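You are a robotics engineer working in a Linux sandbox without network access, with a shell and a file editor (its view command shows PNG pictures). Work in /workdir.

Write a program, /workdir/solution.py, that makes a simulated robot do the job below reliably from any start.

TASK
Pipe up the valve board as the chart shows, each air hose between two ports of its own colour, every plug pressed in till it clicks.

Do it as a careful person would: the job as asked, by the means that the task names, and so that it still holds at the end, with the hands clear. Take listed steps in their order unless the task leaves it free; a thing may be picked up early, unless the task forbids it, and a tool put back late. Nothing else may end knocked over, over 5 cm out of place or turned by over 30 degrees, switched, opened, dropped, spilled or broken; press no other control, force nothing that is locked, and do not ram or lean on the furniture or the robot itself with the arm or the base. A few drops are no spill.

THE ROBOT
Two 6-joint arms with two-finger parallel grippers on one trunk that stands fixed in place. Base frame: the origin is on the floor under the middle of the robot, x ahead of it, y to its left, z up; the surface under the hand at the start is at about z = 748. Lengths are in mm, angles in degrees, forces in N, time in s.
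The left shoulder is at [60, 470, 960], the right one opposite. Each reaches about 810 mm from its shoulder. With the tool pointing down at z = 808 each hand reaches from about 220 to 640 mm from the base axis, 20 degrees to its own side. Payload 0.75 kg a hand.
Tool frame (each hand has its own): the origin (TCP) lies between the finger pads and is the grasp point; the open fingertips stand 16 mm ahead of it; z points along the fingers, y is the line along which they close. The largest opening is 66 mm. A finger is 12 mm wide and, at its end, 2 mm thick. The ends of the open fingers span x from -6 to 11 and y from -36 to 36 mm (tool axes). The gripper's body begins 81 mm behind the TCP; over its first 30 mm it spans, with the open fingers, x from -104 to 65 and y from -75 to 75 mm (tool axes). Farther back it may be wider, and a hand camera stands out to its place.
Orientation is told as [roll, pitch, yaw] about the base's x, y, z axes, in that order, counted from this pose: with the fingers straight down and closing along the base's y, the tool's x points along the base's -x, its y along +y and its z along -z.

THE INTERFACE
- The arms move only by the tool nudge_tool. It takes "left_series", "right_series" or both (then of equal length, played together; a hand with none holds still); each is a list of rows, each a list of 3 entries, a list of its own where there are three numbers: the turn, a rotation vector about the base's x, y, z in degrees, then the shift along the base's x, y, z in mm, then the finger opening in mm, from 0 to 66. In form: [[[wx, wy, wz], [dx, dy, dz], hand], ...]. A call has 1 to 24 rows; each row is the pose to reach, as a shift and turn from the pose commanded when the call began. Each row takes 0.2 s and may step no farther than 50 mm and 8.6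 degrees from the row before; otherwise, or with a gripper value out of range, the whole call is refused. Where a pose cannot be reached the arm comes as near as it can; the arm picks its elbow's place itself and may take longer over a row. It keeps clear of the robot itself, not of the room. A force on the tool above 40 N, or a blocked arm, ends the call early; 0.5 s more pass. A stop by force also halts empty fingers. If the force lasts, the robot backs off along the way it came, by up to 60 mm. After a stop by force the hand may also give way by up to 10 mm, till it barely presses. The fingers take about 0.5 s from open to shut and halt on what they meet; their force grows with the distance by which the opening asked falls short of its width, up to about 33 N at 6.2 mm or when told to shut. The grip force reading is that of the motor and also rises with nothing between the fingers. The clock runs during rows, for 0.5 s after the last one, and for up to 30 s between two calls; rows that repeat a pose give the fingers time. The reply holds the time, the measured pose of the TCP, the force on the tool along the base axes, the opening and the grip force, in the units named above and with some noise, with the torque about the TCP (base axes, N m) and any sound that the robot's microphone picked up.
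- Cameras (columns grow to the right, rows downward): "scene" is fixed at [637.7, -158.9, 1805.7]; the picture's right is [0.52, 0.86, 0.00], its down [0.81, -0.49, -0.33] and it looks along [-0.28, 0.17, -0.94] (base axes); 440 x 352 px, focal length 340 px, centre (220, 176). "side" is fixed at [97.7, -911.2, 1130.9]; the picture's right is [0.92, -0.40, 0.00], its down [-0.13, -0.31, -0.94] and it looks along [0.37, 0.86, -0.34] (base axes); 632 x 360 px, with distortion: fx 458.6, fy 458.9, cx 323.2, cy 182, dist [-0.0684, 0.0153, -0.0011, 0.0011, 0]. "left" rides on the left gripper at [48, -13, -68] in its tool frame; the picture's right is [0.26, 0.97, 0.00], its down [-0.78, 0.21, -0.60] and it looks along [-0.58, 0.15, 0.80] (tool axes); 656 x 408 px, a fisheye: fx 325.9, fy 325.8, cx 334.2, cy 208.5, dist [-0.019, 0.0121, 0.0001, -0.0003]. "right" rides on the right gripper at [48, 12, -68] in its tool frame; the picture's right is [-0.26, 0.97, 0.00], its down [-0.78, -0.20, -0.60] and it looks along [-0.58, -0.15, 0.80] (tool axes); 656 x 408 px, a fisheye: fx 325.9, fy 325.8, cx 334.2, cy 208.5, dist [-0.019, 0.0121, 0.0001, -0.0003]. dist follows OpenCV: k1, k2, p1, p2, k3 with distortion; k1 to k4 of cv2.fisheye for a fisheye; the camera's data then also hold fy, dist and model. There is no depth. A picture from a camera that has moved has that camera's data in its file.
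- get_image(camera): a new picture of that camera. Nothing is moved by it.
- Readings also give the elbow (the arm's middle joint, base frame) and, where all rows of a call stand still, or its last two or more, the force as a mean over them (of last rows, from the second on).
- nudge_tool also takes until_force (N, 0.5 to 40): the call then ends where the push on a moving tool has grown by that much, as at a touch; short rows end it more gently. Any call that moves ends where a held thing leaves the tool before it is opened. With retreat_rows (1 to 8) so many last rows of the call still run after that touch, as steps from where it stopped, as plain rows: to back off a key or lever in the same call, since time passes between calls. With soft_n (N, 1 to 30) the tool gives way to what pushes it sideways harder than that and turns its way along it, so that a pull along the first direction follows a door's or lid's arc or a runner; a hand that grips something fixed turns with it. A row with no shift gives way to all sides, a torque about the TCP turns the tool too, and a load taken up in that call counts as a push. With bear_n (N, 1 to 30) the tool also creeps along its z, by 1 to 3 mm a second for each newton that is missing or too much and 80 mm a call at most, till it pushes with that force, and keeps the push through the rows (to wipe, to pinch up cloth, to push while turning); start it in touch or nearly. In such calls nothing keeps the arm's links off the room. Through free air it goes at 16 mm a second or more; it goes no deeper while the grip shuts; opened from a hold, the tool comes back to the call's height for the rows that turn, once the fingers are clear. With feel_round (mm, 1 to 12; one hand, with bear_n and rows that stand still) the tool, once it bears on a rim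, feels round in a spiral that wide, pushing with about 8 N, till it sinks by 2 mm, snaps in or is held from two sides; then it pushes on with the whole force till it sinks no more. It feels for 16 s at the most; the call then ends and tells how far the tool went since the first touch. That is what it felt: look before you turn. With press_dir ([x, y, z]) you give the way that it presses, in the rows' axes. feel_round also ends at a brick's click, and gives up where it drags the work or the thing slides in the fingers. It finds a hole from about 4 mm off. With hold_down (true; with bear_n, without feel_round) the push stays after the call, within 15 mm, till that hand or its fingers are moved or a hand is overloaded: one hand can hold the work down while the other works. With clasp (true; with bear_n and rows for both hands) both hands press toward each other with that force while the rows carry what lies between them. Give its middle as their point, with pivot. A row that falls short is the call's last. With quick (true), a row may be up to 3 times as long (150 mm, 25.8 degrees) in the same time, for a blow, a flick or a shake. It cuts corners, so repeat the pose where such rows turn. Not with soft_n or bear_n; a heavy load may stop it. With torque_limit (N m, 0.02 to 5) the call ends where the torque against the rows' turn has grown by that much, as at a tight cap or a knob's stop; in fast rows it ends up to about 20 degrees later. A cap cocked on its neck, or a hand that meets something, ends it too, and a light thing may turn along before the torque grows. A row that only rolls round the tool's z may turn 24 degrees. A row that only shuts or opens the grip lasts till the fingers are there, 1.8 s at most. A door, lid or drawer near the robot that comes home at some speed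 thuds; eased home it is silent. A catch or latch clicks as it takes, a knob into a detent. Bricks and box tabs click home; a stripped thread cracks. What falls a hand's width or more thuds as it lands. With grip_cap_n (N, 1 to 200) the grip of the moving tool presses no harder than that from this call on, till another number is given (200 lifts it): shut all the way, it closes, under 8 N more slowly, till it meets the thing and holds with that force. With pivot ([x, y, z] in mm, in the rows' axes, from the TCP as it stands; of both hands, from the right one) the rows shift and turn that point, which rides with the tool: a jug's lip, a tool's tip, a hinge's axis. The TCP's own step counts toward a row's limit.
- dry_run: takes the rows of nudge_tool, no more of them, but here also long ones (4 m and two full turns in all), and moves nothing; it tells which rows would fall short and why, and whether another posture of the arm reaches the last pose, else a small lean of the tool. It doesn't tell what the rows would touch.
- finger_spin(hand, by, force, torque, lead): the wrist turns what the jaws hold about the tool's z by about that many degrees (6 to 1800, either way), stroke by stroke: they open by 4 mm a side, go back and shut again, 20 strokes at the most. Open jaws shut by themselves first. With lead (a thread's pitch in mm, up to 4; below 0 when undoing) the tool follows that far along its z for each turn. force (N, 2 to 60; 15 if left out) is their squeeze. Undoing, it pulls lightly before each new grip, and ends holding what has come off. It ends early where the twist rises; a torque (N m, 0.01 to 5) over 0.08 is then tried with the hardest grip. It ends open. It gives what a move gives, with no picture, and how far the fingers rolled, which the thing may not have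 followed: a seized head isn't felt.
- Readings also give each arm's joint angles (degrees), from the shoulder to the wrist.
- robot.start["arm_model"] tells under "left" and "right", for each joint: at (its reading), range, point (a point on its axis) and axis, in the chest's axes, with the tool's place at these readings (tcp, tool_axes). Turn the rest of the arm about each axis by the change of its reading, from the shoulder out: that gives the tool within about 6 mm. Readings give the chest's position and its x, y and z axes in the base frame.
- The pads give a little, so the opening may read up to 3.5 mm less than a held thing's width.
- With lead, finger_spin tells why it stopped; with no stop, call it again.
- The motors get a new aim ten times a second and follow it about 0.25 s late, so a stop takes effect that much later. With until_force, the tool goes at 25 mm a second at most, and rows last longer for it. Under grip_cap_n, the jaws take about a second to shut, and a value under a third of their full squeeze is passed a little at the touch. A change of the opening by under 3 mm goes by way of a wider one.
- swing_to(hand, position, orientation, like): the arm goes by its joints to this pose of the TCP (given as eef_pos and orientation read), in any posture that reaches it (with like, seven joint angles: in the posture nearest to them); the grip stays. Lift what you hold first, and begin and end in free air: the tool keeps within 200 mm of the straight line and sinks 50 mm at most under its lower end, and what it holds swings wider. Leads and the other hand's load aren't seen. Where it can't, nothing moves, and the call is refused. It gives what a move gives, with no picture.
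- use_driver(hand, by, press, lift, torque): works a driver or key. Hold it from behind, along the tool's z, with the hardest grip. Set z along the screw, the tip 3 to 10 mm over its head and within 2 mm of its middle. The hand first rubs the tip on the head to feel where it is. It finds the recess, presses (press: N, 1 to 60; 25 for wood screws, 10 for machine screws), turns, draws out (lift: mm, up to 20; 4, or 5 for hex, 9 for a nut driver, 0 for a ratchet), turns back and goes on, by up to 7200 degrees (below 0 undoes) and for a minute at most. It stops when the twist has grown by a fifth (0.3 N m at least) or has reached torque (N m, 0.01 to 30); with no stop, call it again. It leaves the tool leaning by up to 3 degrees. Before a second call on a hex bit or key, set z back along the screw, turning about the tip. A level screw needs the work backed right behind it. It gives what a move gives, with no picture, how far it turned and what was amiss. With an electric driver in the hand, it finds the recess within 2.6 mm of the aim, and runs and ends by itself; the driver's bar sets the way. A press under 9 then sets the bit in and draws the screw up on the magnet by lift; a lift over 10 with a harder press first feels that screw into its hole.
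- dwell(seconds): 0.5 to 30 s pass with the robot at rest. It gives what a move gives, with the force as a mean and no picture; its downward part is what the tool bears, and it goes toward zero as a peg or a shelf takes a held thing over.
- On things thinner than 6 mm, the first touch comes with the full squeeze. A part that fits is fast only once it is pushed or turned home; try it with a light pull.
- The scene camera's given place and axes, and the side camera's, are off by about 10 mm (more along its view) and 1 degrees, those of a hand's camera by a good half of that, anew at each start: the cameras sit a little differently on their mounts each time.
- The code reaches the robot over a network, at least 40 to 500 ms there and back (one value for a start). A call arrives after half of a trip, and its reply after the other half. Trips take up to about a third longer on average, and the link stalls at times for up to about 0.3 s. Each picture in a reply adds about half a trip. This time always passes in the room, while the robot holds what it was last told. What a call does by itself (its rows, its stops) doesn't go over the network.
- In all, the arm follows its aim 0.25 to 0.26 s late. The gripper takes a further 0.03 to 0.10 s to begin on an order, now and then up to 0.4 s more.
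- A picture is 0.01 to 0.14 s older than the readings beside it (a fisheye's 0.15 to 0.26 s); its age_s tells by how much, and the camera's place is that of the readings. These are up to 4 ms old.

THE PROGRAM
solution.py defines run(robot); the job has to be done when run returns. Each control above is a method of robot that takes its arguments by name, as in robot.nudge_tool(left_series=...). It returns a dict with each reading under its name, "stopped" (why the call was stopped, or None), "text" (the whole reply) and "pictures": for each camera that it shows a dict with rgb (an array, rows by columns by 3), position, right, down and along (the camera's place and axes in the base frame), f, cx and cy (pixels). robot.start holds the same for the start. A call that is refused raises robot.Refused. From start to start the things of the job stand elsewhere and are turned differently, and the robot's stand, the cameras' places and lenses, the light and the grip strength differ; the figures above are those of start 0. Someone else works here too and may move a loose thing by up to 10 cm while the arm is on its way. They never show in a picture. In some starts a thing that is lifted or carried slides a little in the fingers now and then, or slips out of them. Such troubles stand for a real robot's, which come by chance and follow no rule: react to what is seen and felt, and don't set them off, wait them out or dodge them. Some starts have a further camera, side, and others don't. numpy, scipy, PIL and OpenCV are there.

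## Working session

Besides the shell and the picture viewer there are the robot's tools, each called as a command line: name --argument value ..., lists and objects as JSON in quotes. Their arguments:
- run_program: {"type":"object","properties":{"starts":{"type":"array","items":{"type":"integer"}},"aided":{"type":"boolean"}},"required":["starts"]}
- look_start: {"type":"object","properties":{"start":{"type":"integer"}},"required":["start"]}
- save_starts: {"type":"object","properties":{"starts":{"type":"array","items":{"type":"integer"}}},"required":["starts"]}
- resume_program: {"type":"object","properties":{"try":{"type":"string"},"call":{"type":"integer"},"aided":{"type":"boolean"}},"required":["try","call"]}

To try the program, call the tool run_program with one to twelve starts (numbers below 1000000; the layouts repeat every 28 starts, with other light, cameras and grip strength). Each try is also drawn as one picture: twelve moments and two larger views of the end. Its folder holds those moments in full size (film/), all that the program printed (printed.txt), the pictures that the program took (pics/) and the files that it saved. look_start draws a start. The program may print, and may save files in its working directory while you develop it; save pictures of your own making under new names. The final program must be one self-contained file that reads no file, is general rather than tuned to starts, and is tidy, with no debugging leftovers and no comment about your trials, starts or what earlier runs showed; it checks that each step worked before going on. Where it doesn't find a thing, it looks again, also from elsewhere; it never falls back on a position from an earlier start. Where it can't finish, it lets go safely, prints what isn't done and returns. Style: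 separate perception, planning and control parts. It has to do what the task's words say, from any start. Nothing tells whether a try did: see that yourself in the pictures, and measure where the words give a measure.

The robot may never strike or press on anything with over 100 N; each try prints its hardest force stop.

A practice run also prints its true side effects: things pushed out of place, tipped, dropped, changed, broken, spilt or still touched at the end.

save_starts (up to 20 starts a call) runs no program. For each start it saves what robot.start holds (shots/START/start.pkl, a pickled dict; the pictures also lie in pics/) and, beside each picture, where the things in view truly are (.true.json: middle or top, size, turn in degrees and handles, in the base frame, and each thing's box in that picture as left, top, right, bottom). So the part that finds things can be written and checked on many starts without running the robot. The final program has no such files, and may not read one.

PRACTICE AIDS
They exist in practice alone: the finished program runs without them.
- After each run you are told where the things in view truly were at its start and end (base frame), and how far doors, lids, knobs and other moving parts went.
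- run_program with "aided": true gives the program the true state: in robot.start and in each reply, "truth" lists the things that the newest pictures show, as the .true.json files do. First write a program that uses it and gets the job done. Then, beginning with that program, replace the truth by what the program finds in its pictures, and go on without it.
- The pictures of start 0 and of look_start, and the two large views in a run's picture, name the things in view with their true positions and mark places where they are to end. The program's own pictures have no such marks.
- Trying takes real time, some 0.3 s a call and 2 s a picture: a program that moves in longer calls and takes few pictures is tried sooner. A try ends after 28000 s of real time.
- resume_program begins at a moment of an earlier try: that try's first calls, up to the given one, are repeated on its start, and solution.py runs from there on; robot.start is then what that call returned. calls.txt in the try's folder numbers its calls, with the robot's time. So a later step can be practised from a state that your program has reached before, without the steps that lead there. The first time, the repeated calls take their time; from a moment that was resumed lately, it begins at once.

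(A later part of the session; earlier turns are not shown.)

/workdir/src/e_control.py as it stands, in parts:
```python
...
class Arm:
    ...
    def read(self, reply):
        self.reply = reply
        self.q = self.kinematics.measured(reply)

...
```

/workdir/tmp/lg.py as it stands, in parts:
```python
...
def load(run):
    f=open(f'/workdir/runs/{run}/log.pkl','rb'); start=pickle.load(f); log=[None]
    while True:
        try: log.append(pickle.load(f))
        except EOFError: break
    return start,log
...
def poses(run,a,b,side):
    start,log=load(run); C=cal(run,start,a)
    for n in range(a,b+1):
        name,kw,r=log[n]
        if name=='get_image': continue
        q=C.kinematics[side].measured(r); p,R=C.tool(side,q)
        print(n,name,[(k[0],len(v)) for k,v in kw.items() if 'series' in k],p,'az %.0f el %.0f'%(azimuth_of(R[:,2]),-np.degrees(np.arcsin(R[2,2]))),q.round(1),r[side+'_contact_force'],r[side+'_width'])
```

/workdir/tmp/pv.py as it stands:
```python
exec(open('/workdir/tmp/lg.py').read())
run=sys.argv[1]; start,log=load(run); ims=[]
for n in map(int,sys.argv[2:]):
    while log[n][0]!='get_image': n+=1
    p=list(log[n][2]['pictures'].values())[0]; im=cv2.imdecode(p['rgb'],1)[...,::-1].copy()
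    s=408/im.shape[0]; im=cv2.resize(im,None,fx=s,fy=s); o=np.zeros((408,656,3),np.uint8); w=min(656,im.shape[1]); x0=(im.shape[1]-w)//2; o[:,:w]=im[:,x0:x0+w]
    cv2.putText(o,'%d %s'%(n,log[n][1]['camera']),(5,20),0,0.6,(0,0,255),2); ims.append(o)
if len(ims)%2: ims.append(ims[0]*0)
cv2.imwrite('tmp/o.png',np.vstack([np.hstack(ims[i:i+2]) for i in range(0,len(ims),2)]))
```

run_program --starts '[67,28,35,37,31,55,44,34]' --aided true

```text
start 67: the program ran to its end; ended at 1284 s after 667 calls; force stops 0; side effects: none; picture: runs/017_start67/film.png
truly, at the start (base frame, mm): red air hose middle [315.0, 249.0, 744.0]; red hose plug middle [311.0, 129.0, 746.0], turned 9.0 degrees; red hose plug middle [357.0, 136.0, 746.0], turned 9.0 degrees; blue air hose middle [438.0, 268.0, 744.0]; blue hose plug middle [410.0, 152.0, 746.0], turned -2.0 degrees; blue hose plug middle [456.0, 150.0, 746.0], turned -2.0 degrees; yellow air hose middle [287.0, -463.0, 743.0]; yellow hose plug middle [304.0, -345.0, 746.0], turned -19.0 degrees; yellow hose plug middle [347.0, -360.0, 746.0], turned -19.0 degrees; blue air hose middle [463.0, -449.0, 744.0]; blue hose plug middle [450.0, -329.0, 746.0], turned -3.0 degrees; blue hose plug middle [488.0, -335.0, 746.0], turned 0.0 degrees; yellow air hose middle [516.0, 246.0, 744.0]; yellow hose plug middle [511.0, 126.0, 746.0], turned 8.0 degrees; yellow hose plug middle [556.0, 133.0, 746.0], turned 8.0 degrees; blue air hose middle [686.0, 246.0, 744.0]
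truly, at the end (base frame, mm): red air hose middle [478.0, 30.0, 901.0]; red hose plug middle [385.0, 5.0, 803.0], turned 10.0 degrees; red hose plug middle [583.0, 32.0, 803.0], turned 114.0 degrees; blue air hose middle [521.0, -34.0, 911.0]; blue hose plug middle [468.0, 43.0, 803.0], turned 134.0 degrees; blue hose plug middle [583.0, -100.0, 803.0], turned -72.0 degrees; yellow air hose middle [492.0, -135.0, 883.0]; yellow hose plug middle [385.0, -173.0, 803.0], turned 163.0 degrees; yellow hose plug middle [582.0, -56.0, 803.0], turned 116.0 degrees; blue air hose middle [519.0, -170.0, 910.0]; blue hose plug middle [468.0, -136.0, 803.0], turned 170.0 degrees; blue hose plug middle [583.0, -188.0, 803.0], turned 118.0 degrees; yellow air hose middle [524.0, -97.0, 913.0]; yellow hose plug middle [583.0, -144.0, 803.0], turned 125.0 degrees; yellow hose plug middle [468.0, -33.0, 803.0], turned -173.0 degrees; blue air hose middle [495.0, -69.0, 906.0]
All 7 hoses are plugged in as the chart shows.

start 28: the program ran to its end; ended at 1314 s after 662 calls; force stops 0; side effects: none; picture: runs/017_start28/film.png
truly, at the start (base frame, mm): red air hose middle [346.0, 304.0, 746.0]; red hose plug middle [255.0, 225.0, 746.0], turned -39.0 degrees; red hose plug middle [292.0, 197.0, 746.0], turned -37.0 degrees; blue air hose middle [413.0, 336.0, 745.0]; blue hose plug middle [384.0, 223.0, 747.0], turned -10.0 degrees; blue hose plug middle [423.0, 215.0, 746.0], turned -5.0 degrees; yellow air hose middle [347.0, -436.0, 744.0]; yellow hose plug middle [295.0, -327.0, 746.0], turned 16.0 degrees; yellow hose plug middle [330.0, -320.0, 746.0], turned 19.0 degrees; blue air hose middle [409.0, -410.0, 745.0]; blue hose plug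 middle [398.0, -293.0, 746.0], turned -4.0 degrees; blue hose plug middle [413.0, -292.0, 746.0], turned 6.0 degrees; yellow air hose middle [496.0, 311.0, 744.0]; yellow hose plug middle [457.0, 197.0, 746.0], turned -8.0 degrees; yellow hose plug middle [502.0, 191.0, 746.0], turned -8.0 degrees; blue air hose middle [612.0, 321.0, 744.0]
truly, at the end (base frame, mm): red air hose middle [439.0, 47.0, 905.0]; red hose plug middle [533.0, 82.0, 803.0], turned 94.0 degrees; red hose plug middle [335.0, 55.0, 803.0], turned -117.0 degrees; blue air hose middle [478.0, -118.0, 916.0]; blue hose plug middle [533.0, -138.0, 803.0], turned 136.0 degrees; blue hose plug middle [418.0, -87.0, 803.0], turned -163.0 degrees; yellow air hose middle [448.0, -79.0, 902.0]; yellow hose plug middle [335.0, -123.0, 803.0], turned 39.0 degrees; yellow hose plug middle [533.0, -6.0, 803.0], turned -46.0 degrees; blue air hose middle [447.0, -21.0, 904.0]; blue hose plug middle [335.0, -47.0, 803.0], turned 51.0 degrees; blue hose plug middle [533.0, 38.0, 803.0], turned -61.0 degrees; yellow air hose middle [464.0, -56.0, 909.0]; yellow hose plug middle [533.0, -94.0, 803.0], turned 116.0 degrees; yellow hose plug middle [418.0, 17.0, 803.0], turned -179.0 degrees; blue air hose middle [460.0, 8.0, 907.0]
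All 7 hoses are plugged in as the chart shows.

start 35: the program ran to its end; ended at 1106 s after 577 calls; force stops 0; side effects: none; picture: runs/017_start35/film.png
truly, at the start (base frame, mm): red air hose middle [291.0, 318.0, 746.0]; red hose plug middle [280.0, 200.0, 746.0], turned 4.0 degrees; red hose plug middle [298.0, 202.0, 746.0], turned -13.0 degrees; blue air hose middle [350.0, 308.0, 747.0]; blue hose plug middle [366.0, 191.0, 747.0], turned 19.0 degrees; blue hose plug middle [408.0, 202.0, 746.0], turned 19.0 degrees; yellow air hose middle [391.0, -415.0, 744.0]; yellow hose plug middle [322.0, -317.0, 746.0], turned 24.0 degrees; yellow hose plug middle [364.0, -298.0, 746.0], turned 24.0 degrees; blue air hose middle [519.0, -425.0, 748.0]; blue hose plug middle [403.0, -382.0, 753.0], turned 51.0 degrees; blue hose plug middle [465.0, -310.0, 750.0], turned 39.0 degrees; yellow air hose middle [457.0, 333.0, 744.0]; yellow hose plug middle [465.0, 213.0, 746.0], turned 15.0 degrees; yellow hose plug middle [510.0, 225.0, 746.0], turned 15.0 degrees; blue air hose middle [604.0, 331.0, 744.0]
truly, at the end (base frame, mm): red air hose middle [442.0, 47.0, 904.0]; red hose plug middle [533.0, 82.0, 803.0], turned 122.0 degrees; red hose plug middle [335.0, 55.0, 803.0], turned -111.0 degrees; blue air hose middle [477.0, -117.0, 917.0]; blue hose plug middle [533.0, -138.0, 803.0], turned 134.0 degrees; blue hose plug middle [418.0, -87.0, 803.0], turned 170.0 degrees; yellow air hose middle [483.0, -158.0, 916.0]; yellow hose plug middle [533.0, -182.0, 803.0], turned 119.0 degrees; yellow hose plug middle [418.0, -162.0, 803.0], turned 28.0 degrees; blue air hose middle [437.0, -10.0, 908.0]; blue hose plug middle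 [335.0, -47.0, 803.0], turned 48.0 degrees; blue hose plug middle [533.0, 39.0, 803.0], turned -66.0 degrees; yellow air hose middle [479.0, -40.0, 916.0]; yellow hose plug middle [418.0, 17.0, 803.0], turned -159.0 degrees; yellow hose plug middle [533.0, -94.0, 803.0], turned -57.0 degrees; blue air hose middle [512.0, 21.0, 865.0]
All 7 hoses are plugged in as the chart shows.

start 37: the program ran to its end; ended at 1488 s after 651 calls; force stops 0; side effects: none; picture: runs/017_start37/film.png
truly, at the start (base frame, mm): red air hose middle [296.0, 286.0, 744.0]; red hose plug middle [286.0, 167.0, 746.0], turned 6.0 degrees; red hose plug middle [331.0, 171.0, 746.0], turned 6.0 degrees; blue air hose middle [376.0, 297.0, 745.0]; blue hose plug middle [369.0, 178.0, 746.0], turned 6.0 degrees; blue hose plug middle [387.0, 183.0, 747.0], turned -13.0 degrees; yellow air hose middle [334.0, -435.0, 745.0]; yellow hose plug middle [293.0, -328.0, 748.0], turned -142.0 degrees; yellow hose plug middle [330.0, -320.0, 746.0], turned 175.0 degrees; blue air hose middle [409.0, -390.0, 745.0]; blue hose plug middle [422.0, -269.0, 746.0], turned -17.0 degrees; blue hose plug middle [467.0, -286.0, 746.0], turned -18.0 degrees; yellow air hose middle [426.0, 309.0, 746.0]; yellow hose plug middle [502.0, 219.0, 746.0], turned 54.0 degrees; yellow hose plug middle [535.0, 254.0, 746.0], turned 52.0 degrees; blue air hose middle [549.0, 308.0, 744.0]
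truly, at the end (base frame, mm): red air hose middle [428.0, 80.0, 900.0]; red hose plug middle [335.0, 55.0, 803.0], turned 59.0 degrees; red hose plug middle [533.0, 82.0, 803.0], turned 115.0 degrees; blue air hose middle [433.0, -7.0, 909.0]; blue hose plug middle [533.0, 38.0, 803.0], turned 122.0 degrees; blue hose plug middle [335.0, -47.0, 803.0], turned -173.0 degrees; yellow air hose middle [489.0, -19.0, 894.0]; yellow hose plug middle [533.0, -94.0, 803.0], turned -73.0 degrees; yellow hose plug middle [418.0, 17.0, 803.0], turned 168.0 degrees; blue air hose middle [492.0, -91.0, 911.0]; blue hose plug middle [533.0, -138.0, 803.0], turned 117.0 degrees; blue hose plug middle [418.0, -87.0, 803.0], turned -6.0 degrees; yellow air hose middle [425.0, -44.0, 898.0]; yellow hose plug middle [335.0, -123.0, 803.0], turned 25.0 degrees; yellow hose plug middle [533.0, -5.0, 803.0], turned 102.0 degrees; blue air hose middle [490.0, -2.0, 885.0]
Trying again: the yellow hose has a loop in it.
Trying again: the left arm can't go straight there.
All 7 hoses are plugged in as the chart shows.

start 31: the program ran to its end; ended at 1231 s after 588 calls; force stops 0; side effects: none; picture: runs/017_start31/film.png
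truly, at the start (base frame, mm): red air hose middle [332.0, 324.0, 748.0]; red hose plug middle [248.0, 236.0, 746.0], turned -32.0 degrees; red hose plug middle [294.0, 209.0, 746.0], turned -34.0 degrees; blue air hose middle [329.0, 318.0, 747.0]; blue hose plug middle [367.0, 211.0, 748.0], turned -157.0 degrees; blue hose plug middle [393.0, 221.0, 747.0], turned -148.0 degrees; yellow air hose middle [370.0, -450.0, 744.0]; yellow hose plug middle [332.0, -336.0, 746.0], turned 7.0 degrees; yellow hose plug middle [378.0, -331.0, 746.0], turned 7.0 degrees; blue air hose middle [468.0, -422.0, 744.0]; blue hose plug middle [419.0, -313.0, 746.0], turned 13.0 degrees; blue hose plug middle [464.0, -303.0, 746.0], turned 13.0 degrees; yellow air hose middle [513.0, 344.0, 744.0]; yellow hose plug middle [469.0, 232.0, 746.0], turned -11.0 degrees; yellow hose plug middle [514.0, 224.0, 746.0], turned -11.0 degrees; blue air hose middle [611.0, 314.0, 744.0]
truly, at the end (base frame, mm): red air hose middle [439.0, 47.0, 906.0]; red hose plug middle [533.0, 82.0, 803.0], turned 121.0 degrees; red hose plug middle [335.0, 55.0, 803.0], turned -127.0 degrees; blue air hose middle [441.0, -23.0, 900.0]; blue hose plug middle [335.0, -47.0, 803.0], turned 79.0 degrees; blue hose plug middle [533.0, 38.0, 803.0], turned -86.0 degrees; yellow air hose middle [484.0, -161.0, 916.0]; yellow hose plug middle [533.0, -182.0, 803.0], turned 118.0 degrees; yellow hose plug middle [418.0, -163.0, 803.0], turned 15.0 degrees; blue air hose middle [477.0, -94.0, 905.0]; blue hose plug middle [533.0, -138.0, 803.0], turned 118.0 degrees; blue hose plug middle [418.0, -87.0, 803.0], turned 16.0 degrees; yellow air hose middle [460.0, -55.0, 907.0]; yellow hose plug middle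 [533.0, -94.0, 803.0], turned 117.0 degrees; yellow hose plug middle [418.0, 17.0, 803.0], turned -179.0 degrees; blue air hose middle [514.0, 23.0, 866.0]
All 7 hoses are plugged in as the chart shows.

start 55: the program ran to its end; ended at 1478 s after 669 calls; force stops 2, the hardest at 40 N; side effects: none; picture: runs/017_start55/film.png
truly, at the start (base frame, mm): red air hose middle [291.0, 308.0, 744.0]; red hose plug middle [271.0, 190.0, 746.0], turned 2.0 degrees; red hose plug middle [317.0, 191.0, 746.0], turned 2.0 degrees; blue air hose middle [382.0, 295.0, 744.0]; blue hose plug middle [362.0, 177.0, 746.0], turned 2.0 degrees; blue hose plug middle [408.0, 179.0, 746.0], turned 2.0 degrees; yellow air hose middle [384.0, -419.0, 745.0]; yellow hose plug middle [280.0, -350.0, 746.0], turned 44.0 degrees; yellow hose plug middle [351.0, -299.0, 746.0], turned 29.0 degrees; blue air hose middle [435.0, -418.0, 747.0]; blue hose plug middle [461.0, -300.0, 747.0], turned -24.0 degrees; blue hose plug middle [476.0, -310.0, 746.0], turned -10.0 degrees; yellow air hose middle [446.0, 332.0, 744.0]; yellow hose plug middle [457.0, 212.0, 746.0], turned 16.0 degrees; yellow hose plug middle [501.0, 225.0, 746.0], turned 16.0 degrees; blue air hose middle [599.0, 342.0, 744.0]
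truly, at the end (base frame, mm): red air hose middle [291.0, 308.0, 744.0]; red hose plug middle [271.0, 190.0, 746.0], turned 2.0 degrees; red hose plug middle [317.0, 191.0, 746.0], turned 2.0 degrees; blue air hose middle [498.0, -55.0, 879.0]; blue hose plug middle [418.0, -87.0, 803.0], turned -158.0 degrees; blue hose plug middle [534.0, -138.0, 803.0], turned -73.0 degrees; yellow air hose middle [383.0, -422.0, 745.0]; yellow hose plug middle [280.0, -355.0, 746.0], turned 43.0 degrees; yellow hose plug middle [342.0, -305.0, 746.0], turned 33.0 degrees; blue air hose middle [437.0, -418.0, 747.0]; blue hose plug middle [452.0, -297.0, 747.0], turned -20.0 degrees; blue hose plug middle [486.0, -313.0, 746.0], turned -13.0 degrees; yellow air hose middle [460.0, -453.0, 748.0]; yellow hose plug middle [374.0, -470.0, 771.0], turned 148.0 degrees; yellow hose plug middle [418.0, -293.0, 747.0], turned 12.0 degrees; blue air hose middle [490.0, 34.0, 908.0]
Trying again: stopped in row 1 (left hand): the force on the tool passed its limit at 40 N (the readings are from after the stop); the commanded pose is now the measured one.
Trying again: the right hand lost its hold.
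Trying again: stopped in row 12 (right hand): the force on the tool passed its limit at 40 N (the readings are from after the stop); the commanded pose is now the measured one.
Trying again: the yellow hose doesn't hang free.
Trying again: the yellow hose doesn't hang free.
Trying again: the yellow hose doesn't hang free.
Trying again: the plug didn't click into 2B.
Trying again: the yellow hose doesn't hang free.
Not done: the red hose from P to REGULATOR.
Not done: the blue hose from 1A to SHUTTLE A.
Not done: the yellow hose from 1B to SHUTTLE B.
Not done: the yellow hose from 3B to CLAMP B.

start 44: the program ran to its end; ended at 1167 s after 598 calls; force stops 0; side effects: none; picture: runs/017_start44/film.png
truly, at the start (base frame, mm): red air hose middle [317.0, 350.0, 744.0]; red hose plug middle [273.0, 238.0, 746.0], turned -11.0 degrees; red hose plug middle [318.0, 230.0, 746.0], turned -11.0 degrees; blue air hose middle [425.0, 295.0, 744.0]; blue hose plug middle [365.0, 193.0, 746.0], turned -19.0 degrees; blue hose plug middle [401.0, 179.0, 746.0], turned -22.0 degrees; yellow air hose middle [315.0, -392.0, 744.0]; yellow hose plug middle [294.0, -274.0, 746.0], turned -1.0 degrees; yellow hose plug middle [340.0, -275.0, 746.0], turned -1.0 degrees; blue air hose middle [394.0, -443.0, 744.0]; blue hose plug middle [399.0, -324.0, 746.0], turned -12.0 degrees; blue hose plug middle [444.0, -333.0, 746.0], turned -15.0 degrees; yellow air hose middle [456.0, 357.0, 748.0]; yellow hose plug middle [503.0, 248.0, 747.0], turned -171.0 degrees; yellow hose plug middle [522.0, 267.0, 746.0], turned -133.0 degrees; blue air hose middle [603.0, 347.0, 744.0]
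truly, at the end (base frame, mm): red air hose middle [438.0, 56.0, 909.0]; red hose plug middle [533.0, 82.0, 803.0], turned 141.0 degrees; red hose plug middle [335.0, 55.0, 803.0], turned -121.0 degrees; blue air hose middle [425.0, 6.0, 896.0]; blue hose plug middle [335.0, -47.0, 803.0], turned 79.0 degrees; blue hose plug middle [532.0, 38.0, 803.0], turned 148.0 degrees; yellow air hose middle [463.0, -52.0, 912.0]; yellow hose plug middle [533.0, -94.0, 803.0], turned 107.0 degrees; yellow hose plug middle [418.0, 17.0, 803.0], turned 39.0 degrees; blue air hose middle [470.0, -119.0, 910.0]; blue hose plug middle [418.0, -87.0, 803.0], turned -179.0 degrees; blue hose plug middle [533.0, -138.0, 803.0], turned 120.0 degrees; yellow air hose middle [429.0, -57.0, 902.0]; yellow hose plug middle [533.0, -6.0, 803.0], turned -26.0 degrees; yellow hose plug middle [335.0, -123.0, 803.0], turned -113.0 degrees; blue air hose middle [451.0, -4.0, 903.0]
All 7 hoses are plugged in as the chart shows.

start 34: the program ran to its end; ended at 1311 s after 622 calls; force stops 0; side effects: none; picture: runs/017_start34/film.png
truly, at the start (base frame, mm): red air hose middle [272.0, 389.0, 744.0]; red hose plug middle [289.0, 270.0, 746.0], turned 19.0 degrees; red hose plug middle [332.0, 285.0, 746.0], turned 19.0 degrees; blue air hose middle [376.0, 336.0, 745.0]; blue hose plug middle [361.0, 218.0, 746.0], turned 7.0 degrees; blue hose plug middle [407.0, 224.0, 746.0], turned 6.0 degrees; yellow air hose middle [236.0, -336.0, 743.0]; yellow hose plug middle [257.0, -217.0, 746.0], turned -21.0 degrees; yellow hose plug middle [300.0, -234.0, 746.0], turned -21.0 degrees; blue air hose middle [437.0, -347.0, 744.0]; blue hose plug middle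 [407.0, -231.0, 746.0], turned 4.0 degrees; blue hose plug middle [453.0, -228.0, 746.0], turned 4.0 degrees; yellow air hose middle [414.0, 405.0, 744.0]; yellow hose plug middle [397.0, 286.0, 746.0], turned 2.0 degrees; yellow hose plug middle [443.0, 288.0, 746.0], turned 2.0 degrees; blue air hose middle [551.0, 386.0, 744.0]
truly, at the end (base frame, mm): red air hose middle [437.0, 99.0, 907.0]; red hose plug middle [533.0, 132.0, 803.0], turned 115.0 degrees; red hose plug middle [335.0, 105.0, 803.0], turned -98.0 degrees; blue air hose middle [423.0, 60.0, 893.0]; blue hose plug middle [336.0, 3.0, 803.0], turned 74.0 degrees; blue hose plug middle [533.0, 88.0, 803.0], turned 120.0 degrees; yellow air hose middle [434.0, -7.0, 905.0]; yellow hose plug middle [533.0, 44.0, 803.0], turned 111.0 degrees; yellow hose plug middle [335.0, -73.0, 803.0], turned 82.0 degrees; blue air hose middle [489.0, -45.0, 914.0]; blue hose plug middle [533.0, -88.0, 803.0], turned 117.0 degrees; blue hose plug middle [418.0, -37.0, 803.0], turned 18.0 degrees; yellow air hose middle [475.0, 3.0, 912.0]; yellow hose plug middle [533.0, -44.0, 803.0], turned 122.0 degrees; yellow hose plug middle [418.0, 67.0, 803.0], turned -160.0 degrees; blue air hose middle [512.0, 71.0, 867.0]
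All 7 hoses are plugged in as the chart shows.
```

```bash
cd /workdir; tmp/S 017 | cut -c1-330
```

```text
== 017_start28
58 
 2A rl from l(614,209) | 92 r:2A@80 | 108 l:DOOR A@-80 | 150 
 2B rl from l(509,199) | 191 r:2B@80 | 206 l:DOOR B@-20 | 248 
 3A rl from l(428,222) | 280 r:3A@90 | 296 l:CLAMP A@-10 | 324 LINK (3B, CLAMP B) (right, left) right  595.55 -326.14 747.29 | 357 r:3B@90 | 384 l:CLAMP B@-40 | 427 LINK (1B, SHUTTLE B) (left, right) right  300.61 -336.1 747.45 | 458 l:1B@-90 | 474 r:SHUTTLE B@10 | 503 LINK (1A, SHUTTLE A) (left, right) right  401.14 -305.13 747
 P lr from l(303,240) | 606 l:P@-90 | 635 r:REGULATOR@30 | 662 END cpu 168 | 
== 017_start31
58 
 2A rl from l(588,206) | 87 r:2A@90 | 101 l:DOOR A@-80 | 130 
 2B rl from l(516,232) | 162 r:2B@80 | 179 l:DOOR B@-10 | 215 LINK (3A, CLAMP A) (right, left) right  422.02 -321.82 747.82 | 247 r:3A@90 | 263 l:CLAMP A@-20 | 293 LINK (3B, CLAMP B) (right, left) right  334.01 -345.19 746.9  | 323 r:3B@90 | 338 l:CLAMP B@-40 | 369 LINK (1B, SHUTTLE B) (left, right) right  505.68 -304.96 746.42 
 1A lr from l(388,227) | 473 l:1A@-90 | 489 r:SHUTTLE A@20 | 517 
 P lr from l(278,242) | 547 l:P@-90 | 562 r:REGULATOR@30 | 588 END cpu 171 | 
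== 017_start34
63 
 2A rl from l(573,276) | 95 r:2A@80 | 111 l:DOOR A@-80 | 141 
 2B rl from l(447,297) | 182 r:2B@80 | 199 l:DOOR B@-10 | 228 LINK (3A, CLAMP A) (right, left) right  412.23 -240.7 750.37 | 264 r:3A@90 | 279 l:CLAMP A@-20 | 310 LINK (3B, CLAMP B) (right, left) right  554.93 -240.65 747.29 | 339 r:3B@90 | 354 l:CLAMP B@-20 | 384 LINK (1B, SHUTTLE B) (left, right) right  301.99 -243.02 749.02 |
 1A lr from l(414,224) | 501 l:1A@-90 | 516 r:SHUTTLE A@20 | 547 
 P lr from l(291,279) | 578 l:P@-90 | 594 r:REGULATOR@40 | 622 END cpu 167 | 
== 017_start35
57 
 2A rl from l(557,235) | 85 r:2A@80 | 100 l:DOOR A@-90 | 128 
 2B rl from l(461,226) | 158 r:2B@80 | 174 l:DOOR B@-10 | 202 
 3A rl from l(402,214) | 236 r:3A@90 | 252 l:CLAMP A@-10 | 280 LINK (3B, CLAMP B) (right, left) right  328.32 -322.27 746.26 | 309 r:3B@90 | 324 l:CLAMP B@-30 | 354 LINK (1B, SHUTTLE B) (left, right) right  552.43 -312.51 747.58 | 387 l:1B@-90 | 402 r:SHUTTLE B@10 | 431 LINK (1A, SHUTTLE A) (left, right) right  393.81 -331.96 74
 P lr from l(303,289) | 533 l:P@-90 | 548 r:REGULATOR@40 | 577 END cpu 162 | 
== 017_start37
58 
 2A rl from l(574,200) | 88 r:2A@80 | 104 l:DOOR A@-80 | 133 LINK (2B, DOOR B) (right, left) right  291.07 -337.16 747.52 | 152 !! the yellow hose has a loop in it | 176 !! the left arm cant go straight there | 198 r:2B@80 | 214 l:DOOR B@-10 | 245 LINK (3A, CLAMP A) (right, left) right  413.8 -279.04 745.91 | 284 r:3A@90 | 300 l
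 1B lr from l(523,258) | 454 l:1B@-80 | 471 r:SHUTTLE B@-10 | 498 
 1A lr from l(369,201) | 527 l:1A@-90 | 542 r:SHUTTLE A@-10 | 570 
 P lr from l(326,179) | 606 l:P@-90 | 622 r:REGULATOR@20 | 651 END cpu 173 | 
== 017_start44
57 
 2A rl from l(584,244) | 86 r:2A@90 | 101 l:DOOR A@-80 | 129 LINK (2B, DOOR B) (right, left) right  294.56 -280.15 745.87 | 164 r:2B@80 | 179 l:DOOR B@-20 | 209 LINK (3A, CLAMP A) (right, left) right  438.24 -338.18 746.52 | 242 r:3A@90 | 257 l:CLAMP A@-10 | 287 LINK (3B, CLAMP B) (right, left) right  506.24 -301.16 746.93 | 316
 1B lr from l(494,262) | 393 l:1B@-80 | 409 r:SHUTTLE B@10 | 437 
 1A lr from l(400,190) | 470 l:1A@-90 | 498 r:SHUTTLE A@20 | 526 
 P lr from l(268,249) | 555 l:P@-90 | 570 r:REGULATOR@30 | 598 END cpu 160 | 
== 017_start55
60 
 2A rl from l(408,191) | 68 !! (left hand): F 40 N  | 96 
 2A rl from l(599,236) | 129 r:2A@90 | 146 l:DOOR A@-90 | 193 
 2B rl from l(453,225) | 222 r:2B@80 | 237 l:DOOR B@-10 | 264 
 3A rl from l(362,189) | 294 r:3A@90 | 309 l:CLAMP A@-20 | 338 LINK (3B, CLAMP B) (right, left) right  551.37 -335.2 747.44 | 348 !! the right hand lost its hold | 394 
 3B rl from r(414,10) | 407 !! (right hand): F 40 N  | 429 !! the yellow hose doesnt hang free | 451 !! the yellow hose doesnt hang free | 477 !! the yellow hose doesnt hang free | 533 LINK (2B, DOOR B) (right, left) right  581.5 -329.12 746.82 | 565 r:2B@90 | 574 !! the plug didnt click into 2B | 577 r:2B@20 | 595 l:DOOR B@-10 
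== 017_start67
57 LINK (1B, SHUTTLE B) (right, left) right  334.94 -368.24 749.27 | 92 r:1B@80 | 109 l:SHUTTLE B@-40 | 140 
 2A rl from l(401,161) | 171 r:2A@90 | 186 l:DOOR A@-80 | 215 
 2B rl from l(546,143) | 249 r:2B@90 | 266 l:DOOR B@-20 | 294 LINK (3A, CLAMP A) (right, left) right  480.02 -344.51 749.62 | 328 r:3A@90 | 345 l:CLAMP A@-30 | 376 LINK (3B, CLAMP B) (right, right) right  573.92 -388.5 747.98 | 413 r:3B@90 | 446 r:CLAMP B@70 | 475 
 1A lr from l(621,150) | 542 l:1A@-80 | 558 r:SHUTTLE A@10 | 587 
 P lr from l(345,144) | 623 l:P@-90 | 639 r:REGULATOR@-30 | 667 END cpu 178 | 
```

```bash
cd /workdir; W=210 tmp/L 017_start55 58 72; echo ...; W=190 tmp/L 017_start55 338 480 'reach miss\|push '
```

```text
[59 138s] lying yellow [550.98 -335.25 748.24] 92 score 0.76 17.0 0.0
[59 138s] lying yellow [506.34 -336.19 747.63] 91 score 0.74 17.0 0.0
[59 138s] lying blue [478.95 -315.72 748.68] 81 score 0.73 4.5 0.43
[59 138s] lying yellow [358.85 -304.75 746.32] 120 score 0.71 17.0 0.74
[59 138s] lying yellow [290.64 -355.14 747.31] 136 score 0.69 17.0 0.63
[59 138s] lying blue [462.14 -305.2 748.98] 71 score 0.64 2.5 0.59
[60 147s] choice -0.8 ('2A', 'DOOR A') left [408.39 191.12 746.58]
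[60 147s] choice -0.7 ('2A', 'DOOR A') left [554.3 245.32 746.1]
[60 147s] choice -0.6 ('2A', 'DOOR A') left [599.39 236.8 746.07]
[60 147s] LINK ('2A', 'DOOR A') ('right', 'left') left [408.39 191.12 746.58]
[63 158s] sight [407.2 190.3 746.12] [0.05 -1. 0.04] moved [-1.19 -0.83 -0.45] score 0.70 0 truth ([0.4, -2.3, -0.5], 90)
[64 160s] reach miss [-0.09 -0.15 0.12] [-0.09 -0.15 0.12] [-0.06 -0.14 -0. -0.01 0.02 0.01]
[65 161s] at plug [2.32 0.19 12.04] F [-7.3 5.3 7.1] [-8.7 6.3 10.3]
[66 162s] TEXT ['stopped in row 1 (left hand): the force on the tool passed its limit at 40 N (the readings are from after the stop); the commanded pose is now the measured one']
[68 164s] TROUBLE stopped in row 1 (left hand): the force on the tool passed its limit at 40 N (the readings are from after the stop); the commanded pose is now the measured one
...
[338 672s] choice -1.4 ('3B', 'CLAMP B') right [551.37 -335.2 747.44]
[338 672s] choice 6.1 ('3B', 'CLAMP B') right [290.59 -354.7 747.14]
[338 672s] choice 6.8 ('3B', 'CLAMP B') right [507.24 -336.34 747.48]
[338 672s] LINK ('3B', 'CLAMP B') ('right', 'left') right [551.37 -335.2 747.44]
[340 681s] sight [551.97 -335.5 746.44] [-0.02 1. -0.01] moved [0.6 -0.3 -1.] score 0.70 0 truth ([-200.8, 27.5, -0.4], 90)
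[342 685s] at plug [3.21 -0.74 11.13] F [-7.2 -0.7 5.1] [-12.5 -1.8 6.3]
[343 686s] closed 12.9 26.8
[344 686s] hold [2.83 -0.03 11.04] [54.56 1.43] tip [25.64 0.37 27.28] score 0.62 w 12.9
[346 691s] TEXT ['heard: thud', 'stopped in row 9 (right hand): the held thing left the tool; the commanded pose is now the measured one']
[348 692s] TROUBLE the right hand lost its hold
[371 736s] lying red [317.49 202.54 746.] -86 score 0.81 17.0 0.0
[371 736s] lying red [271.19 200.5 746.31] -87 score 0.71 17.0 0.0
[371 736s] lying yellow [534.25 -86.91 799.11] 121 score 0.34 7.0 0.0
[392 789s] lying yellow [508.76 -334.51 747.44] 100 score 0.77 17.0 0.0
[392 789s] lying yellow [582.13 -329.35 745.9] 91 score 0.75 17.0 0.0
[392 789s] lying yellow [290.53 -354.64 747.] 135 score 0.72 17.0 0.63
[392 789s] lying yellow [358.86 -304.17 745.74] 121 score 0.72 17.0 0.74
[392 789s] lying blue [478.94 -315.04 747.92] 80 score 0.70 4.5 0.45
[392 789s] lying blue [462.11 -304.39 747.91] 71 score 0.69 2.5 0.59
[392 789s] lying yellow [414.56 10.45 812.74] -120 score 0.39 7.0 0.0
[394 810s] choice -9.4 ('3B', 'CLAMP B') right [414.56 10.45 812.74]
[394 810s] choice -1.6 ('3B', 'CLAMP B') right [508.76 -334.51 747.44]
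[394 810s] choice -0.8 ('3B', 'CLAMP B') right [582.13 -329.35 745.9]
[394 810s] LINK ('3B', 'CLAMP B') ('right', 'left') right [414.56 10.45 812.74]
[396 820s] sight [417.17 18.78 811.62] [-0.29 -0.29 -0.91] moved [2.61 8.33 -1.12] score 0.39 2 truth ([3.4, 0.9, -0.4], 1)
[398 823s] sight [419.29 20.4 809.88] [-0.3 -0.18 -0.94] moved [2.12 1.62 -1.74] score 0.45 0 truth ([1.4, -1.8, 1.6], 1)
[400 827s] at plug [3.67 -0.25 9.82] F [-6. -10.1 3.4] [-5.6 -7.5 3.9]
[401 829s] closed 12.0 27.1
[402 829s] hold [3.97 -0.2 9.33] [53.44 2.36] tip [26.45 0.48 26.] score 0.35 w 12.0
[404 834s] TEXT ['heard: pop']
[405 837s] TEXT ['stopped in row 12 (right hand): the force on the tool passed its limit at 40 N (the readings are from after the stop); the commanded pose is now the measured one']
[407 838s] TROUBLE stopped in row 12 (right hand): the force on the tool passed its limit at 40 N (the readings are from after the stop); the commanded pose is now the measured one
[411 846s] TEXT ['heard: pop']
[429 895s] TROUBLE the yellow hose doesn't hang free
[451 943s] TROUBLE the yellow hose doesn't hang free
[477 1008s] TROUBLE the yellow hose doesn't hang free
```

```bash
cd /workdir; grep -n "^def \|^class " src/c_plugs.py; sed -n '/^def stray_plugs/,/^def [a-z_]*(/p' src/c_plugs.py; sed -n '/^def seated_score/,/^def [a-z_]*(/p' src/c_plugs.py;  python3 - <<'E'
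exec(open('/workdir/tmp/lg.py').read())
poses('017_start55',64,68,'left')
start,log=load('017_start55'); print(log[66][2]['left_finger_force'],log[66][2]['time_s'],log[65][2]['time_s'],log[66][2]['left_torque'])
E
```

```text
25:class Plug:
50:def unhidden(camera, points):
64:def colourness(camera, colour):
71:def gradings(camera):
76:def view_frame(camera, centre, axis):
82:def plug_scores(camera, colour, centres, axes, shaded=False):
99:def plug_edges(camera, centre, axis):
126:def contrast_edges(rgb, pixels, normals, reach):
133:def fit_plug(camera, prior, first=None, reaches=(3.0, 2.0, 1.2, 0.8, 0.7), shaded=False):
167:def track_plug(camera, prior):
178:def held_plug(camera, held):
199:def blend(camera, name):
206:def find_plugs(camera, colour, allowed, least=0.3):
235:def side_by_side(plugs, reach=12.0):
241:def lying_plugs(cameras, table_z, allowed):
255:def stray_plugs(cameras, calibration, seated):
268:def hanging_plugs(camera, held, expected):
282:def snared(camera, held, expected):
293:def seated_score(camera, calibration, port):
303:def table_maps(cameras, grid):
311:def map_values(image, spots):
316:def covered_share(plug, maps, corner):
337:def judge_plugs(plugs, maps, corner):
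360:def on_chart(pose, spots):
366:def find_chart(camera, calibration):
383:def read_chart(camera, calibration, pose):
def stray_plugs(cameras, calibration, seated):
    """The plugs that lie on the board or hang over it."""
    fixed = np.array([calibration.port(port) + (COLLAR_END if port in seated else -2) * UP for port in PORTS])

    def over_board(points):
        x, y, z = calibration.to_board(points).T
        return (x > -275) & (x < 90) & (np.abs(y) < 215) & (z > -75) & (z < 200)

    return side_by_side([plug for camera, colour in itertools.product(cameras, COLOURS)
                         for plug in find_plugs(camera, colour, over_board)
                         if np.linalg.norm(np.cross(fixed - camera.p, unit(plug.centre - camera.p)), axis=1).min() > 7], 25)


def hanging_plugs(camera, held, expected):
def seated_score(camera, calibration, port):
    """How clearly a picture shows a plug that stands all the way down in a port."""
    expected = Plug(PORT_COLOUR[port], calibration.port(port) + COLLAR_END * UP, -UP)
    if not unhidden(camera, expected.centre[None])[0]:
        return 0.0
    seen = track_plug(camera, expected.blurred((1, 1, 4), 3))
    say('  seated', port, (seen.centre - expected.centre).round(1), round(seen.score, 2))  #DEV
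    return seen.score * (np.linalg.norm(seen.centre - expected.centre) < 4)


def table_maps(cameras, grid):
64 nudge_tool [('l', 5)] [406.56 200.54 767.89] az -87 el 52 [ 24.   32.7 115.3  71.8  34.4  52.4] [-7.3, 5.3, 7.1] 26.1
65 nudge_tool [('l', 4)] [406.87 199.51 754.22] az -86 el 52 [ 24.1  35.  114.9  74.8  33.8  48.8] [-8.7, 6.3, 10.3] 26.3
66 nudge_tool [('l', 4)] [406.56 199.02 754.08] az -87 el 52 [ 24.2  35.1 114.8  74.9  33.9  48.7] [-0.8, -0.3, -0.2] 15.3
67 swing_to [] [406.55 199.02 754.1 ] az -87 el 52 [ 24.2  35.1 114.8  74.8  33.9  48.9] [2.4, -0.5, -3.0] 15.3
68 swing_to [] [407.31 198.5  754.79] az -86 el 52 [ 24.2  35.  114.8  75.3  33.9  48.2] [2.0, -1.1, -2.2] 15.3
0.1 162.3 161.4 [0.23, -0.16, 0.16]
```

```bash
cd /workdir; for r in runs/017_start*; do grep -B1 -A3 "at plug" $r/log.txt | grep "at plug\|hold\|short" | sed -E 's/ +/ /g; s/tip.*score//; s/\[ /[/g; s/^\[[0-9]+ [0-9]+s\] //' | tr '\n' ' ' | sed 's/\(short [0-9.]* \)\?at plug/\n&/g' | sed -E 's/short ([0-9].[0-9])[0-9]*/short \1/'; done | awk 'NF' | cut -c1-150 | awk '{print}' | sed -E 's/at plug \[[^ ]+ ([^ ]+) ([^] ]+) ?\] F \[[^ ]+ [^ ]+ ([^] ]+) ?\] \[[^ ]+ [^ ]+ ([^] ]+) ?\] hold \[([^ ]+) [^ ]+ ([^] ]+) ?\].*/y \1 z \2 Fz \3 \4 hold \5 \6/' | paste - - - | column -t -s$'\t'
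```

```text
bash: column: command not found
```

```bash
cd /workdir; cat > tmp/pk.py <<'E'
import re,glob,sys,numpy as np
out=[]
for f in sorted(glob.glob('/workdir/runs/%s*/log.txt'%sys.argv[1])):
    L=open(f).read().split('\n')
    for i,l in enumerate(L):
        if 'at plug' in l:
            v=[float(x) for x in re.findall(r'-?\d+\.?\d*',l.split('at plug')[1])]
            h=next((m for m in L[i+1:i+4] if ' hold ' in m),None); h=[float(x) for x in re.findall(r'-?\d+\.?\d*',h.split('hold')[1])] if h else [np.nan]*3
            out.append([v[1],v[2],v[5],v[8],h[0],h[2],'short' in L[i-1]])
o=np.array(out,float); o=o[np.argsort(o[:,3]-o[:,2])]
print(len(o),'hold z',np.nanpercentile(o[:,5],[0,10,50,90,100]).round(1),'at z',np.percentile(o[:,1],[0,10,50,90,100]).round(1),'short',o[:,6].sum())
print('y, z, Fz0, Fz1, hold x, z, short'); print(o[-14:].round(1))
E
python3 tmp/pk.py 017; sed -n 196,254p src/c_plugs.py; python3 tmp/pv.py 017_start55 63
```

```text
57 hold z [ 9.3 10.3 11.4 13.3 15.8] at z [ 9.8 11.  11.8 12.7 13.5] short 7.0
y, z, Fz0, Fz1, hold x, z, short
[[ 0.3 11.2  5.6 14.   3.6 10.2  0. ]
 [ 0.6 12.   4.3 13.4  3.4 13.2  0. ]
 [ 0.4 12.3  6.2 15.7  2.2 13.3  0. ]
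 [-1.  11.8  6.  15.9  2.1 11.3  0. ]
 [-0.6 12.   5.4 15.6  2.4 12.1  0. ]
 [ 0.6 12.7  7.1 17.7  0.8 13.7  1. ]
 [ 0.5 13.1  4.9 16.2 -2.  14.9  1. ]
 [ 0.3 11.8  4.6 18.5  2.8 12.5  0. ]
 [-0.8 10.8 -4.1 10.1  1.6 10.3  0. ]
 [ 0.1 12.3  5.7 20.   2.8 12.2  0. ]
 [ 1.1 11.3 -8.2  8.9  2.1 10.1  0. ]
 [ 0.8 12.6 -7.2 11.9  2.2 12.4  0. ]
 [-1.  11.2 -9.  11.4  1.4 10.9  0. ]
 [-1.1 12.6  4.9 25.9 -0.3 12.4  1. ]]
    return turned if turned.score > max(steady.score + 0.08, 0.3) and angle_between(turned.axis, axis) > 8 else steady


def blend(camera, name):
    """A linear blend of a picture's channels, in which blur doesn't shift an edge."""
    if (name, "blend") not in camera.cache:
        camera.cache[name, "blend"] = cv2.GaussianBlur(camera.rgb.astype(np.float32) @ np.float32(BLENDS[name]), (0, 0), 0.6)
    return camera.cache[name, "blend"]


def find_plugs(camera, colour, allowed, least=0.3):
    """The plugs of this colour in a picture, the clearest first; allowed tells which places are of interest."""
    mask = cv2.morphologyEx((colourness(camera, colour) > 0.5).astype(np.uint8), cv2.MORPH_CLOSE, np.ones((3, 3)))
    thickness = cv2.GaussianBlur(cv2.distanceTransform(mask, cv2.DIST_L2, 5), (0, 0), 1.0)
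    rows, columns = np.nonzero((thickness == cv2.dilate(thickness, np.ones((7, 7)))) & (thickness > 2.8))
    turn, tilt, shift, size = np.array(list(itertools.product(
        np.radians(np.arange(0, 360, 15)), np.radians([-40, 0, 40]), (-3, 0, 3), (0.72, 0.86, 1)))).T
    guesses = []
    for row, column in zip(rows, columns):
        ray, distance = camera.ray([column, row]), BARREL_RADIUS * camera.f[0] / (thickness[row, column] + 0.3)
        if not allowed(camera.p + np.outer((0.72, 0.86, 1, 1.1), ray) * distance).any():
            continue
        u = unit(np.cross(ray, camera.R[:, 1]))
        axes = (np.outer(np.cos(turn), u) + np.outer(np.sin(turn), np.cross(ray, u))) * np.cos(tilt)[:, None] + np.outer(np.sin(tilt), ray)
        centres = camera.p + np.outer(size * distance, ray) + shift[:, None] * axes
        scores = plug_scores(camera, colour, centres, axes)
        best = np.argmax(scores)
        guesses.append(Plug(colour, centres[best], axes[best], score=scores[best]))
    plugs = []
    for guess in sorted(guesses, key=lambda plug: -plug.score)[:12]:
        if guess.score > least:
            plug = fit_plug(camera, guess.blurred(0.2 * np.linalg.norm(guess.centre - camera.p), 25))
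            if plug.score > least and allowed(plug.centre[None])[0]:
                plugs.append(plug)
    plugs.sort(key=lambda plug: -plug.score)
    return [plug for i, plug in enumerate(plugs) if all(
        np.linalg.norm(np.cross(other.centre - camera.p, unit(plug.centre - camera.p))) > 9 for other in plugs[:i])]


def side_by_side(plugs, reach=12.0):
    """The plugs, without the poorer sightings of one and the same."""
    plugs = sorted(plugs, key=lambda plug: -plug.score)
    return [plug for i, plug in enumerate(plugs) if all(np.linalg.norm(other.centre - plug.centre) > reach for other in plugs[:i])]


def lying_plugs(cameras, table_z, allowed):
    """The plugs that lie on the table or on other hoses, from some views."""
    found = []
    for camera, colour in itertools.product(cameras, COLOURS):
        def low(points):
            rays = unit(points - camera.p)
            return (np.abs(points[:, 2] - table_z - 10) < 45) & allowed(camera.p + rays * (table_z + 8 - camera.p[2]) / rays[:, 2:])

        for plug in find_plugs(camera, colour, low):
            level = Plug(colour, camera.at_height(camera.project(plug.centre), table_z + 8), plug.axis * [1, 1, 0])
            found.append(fit_plug(camera, level.blurred((6, 6, 3), (15, 15, 6))))
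    return side_by_side([plug for plug in found if plug.score > 0.25])
```

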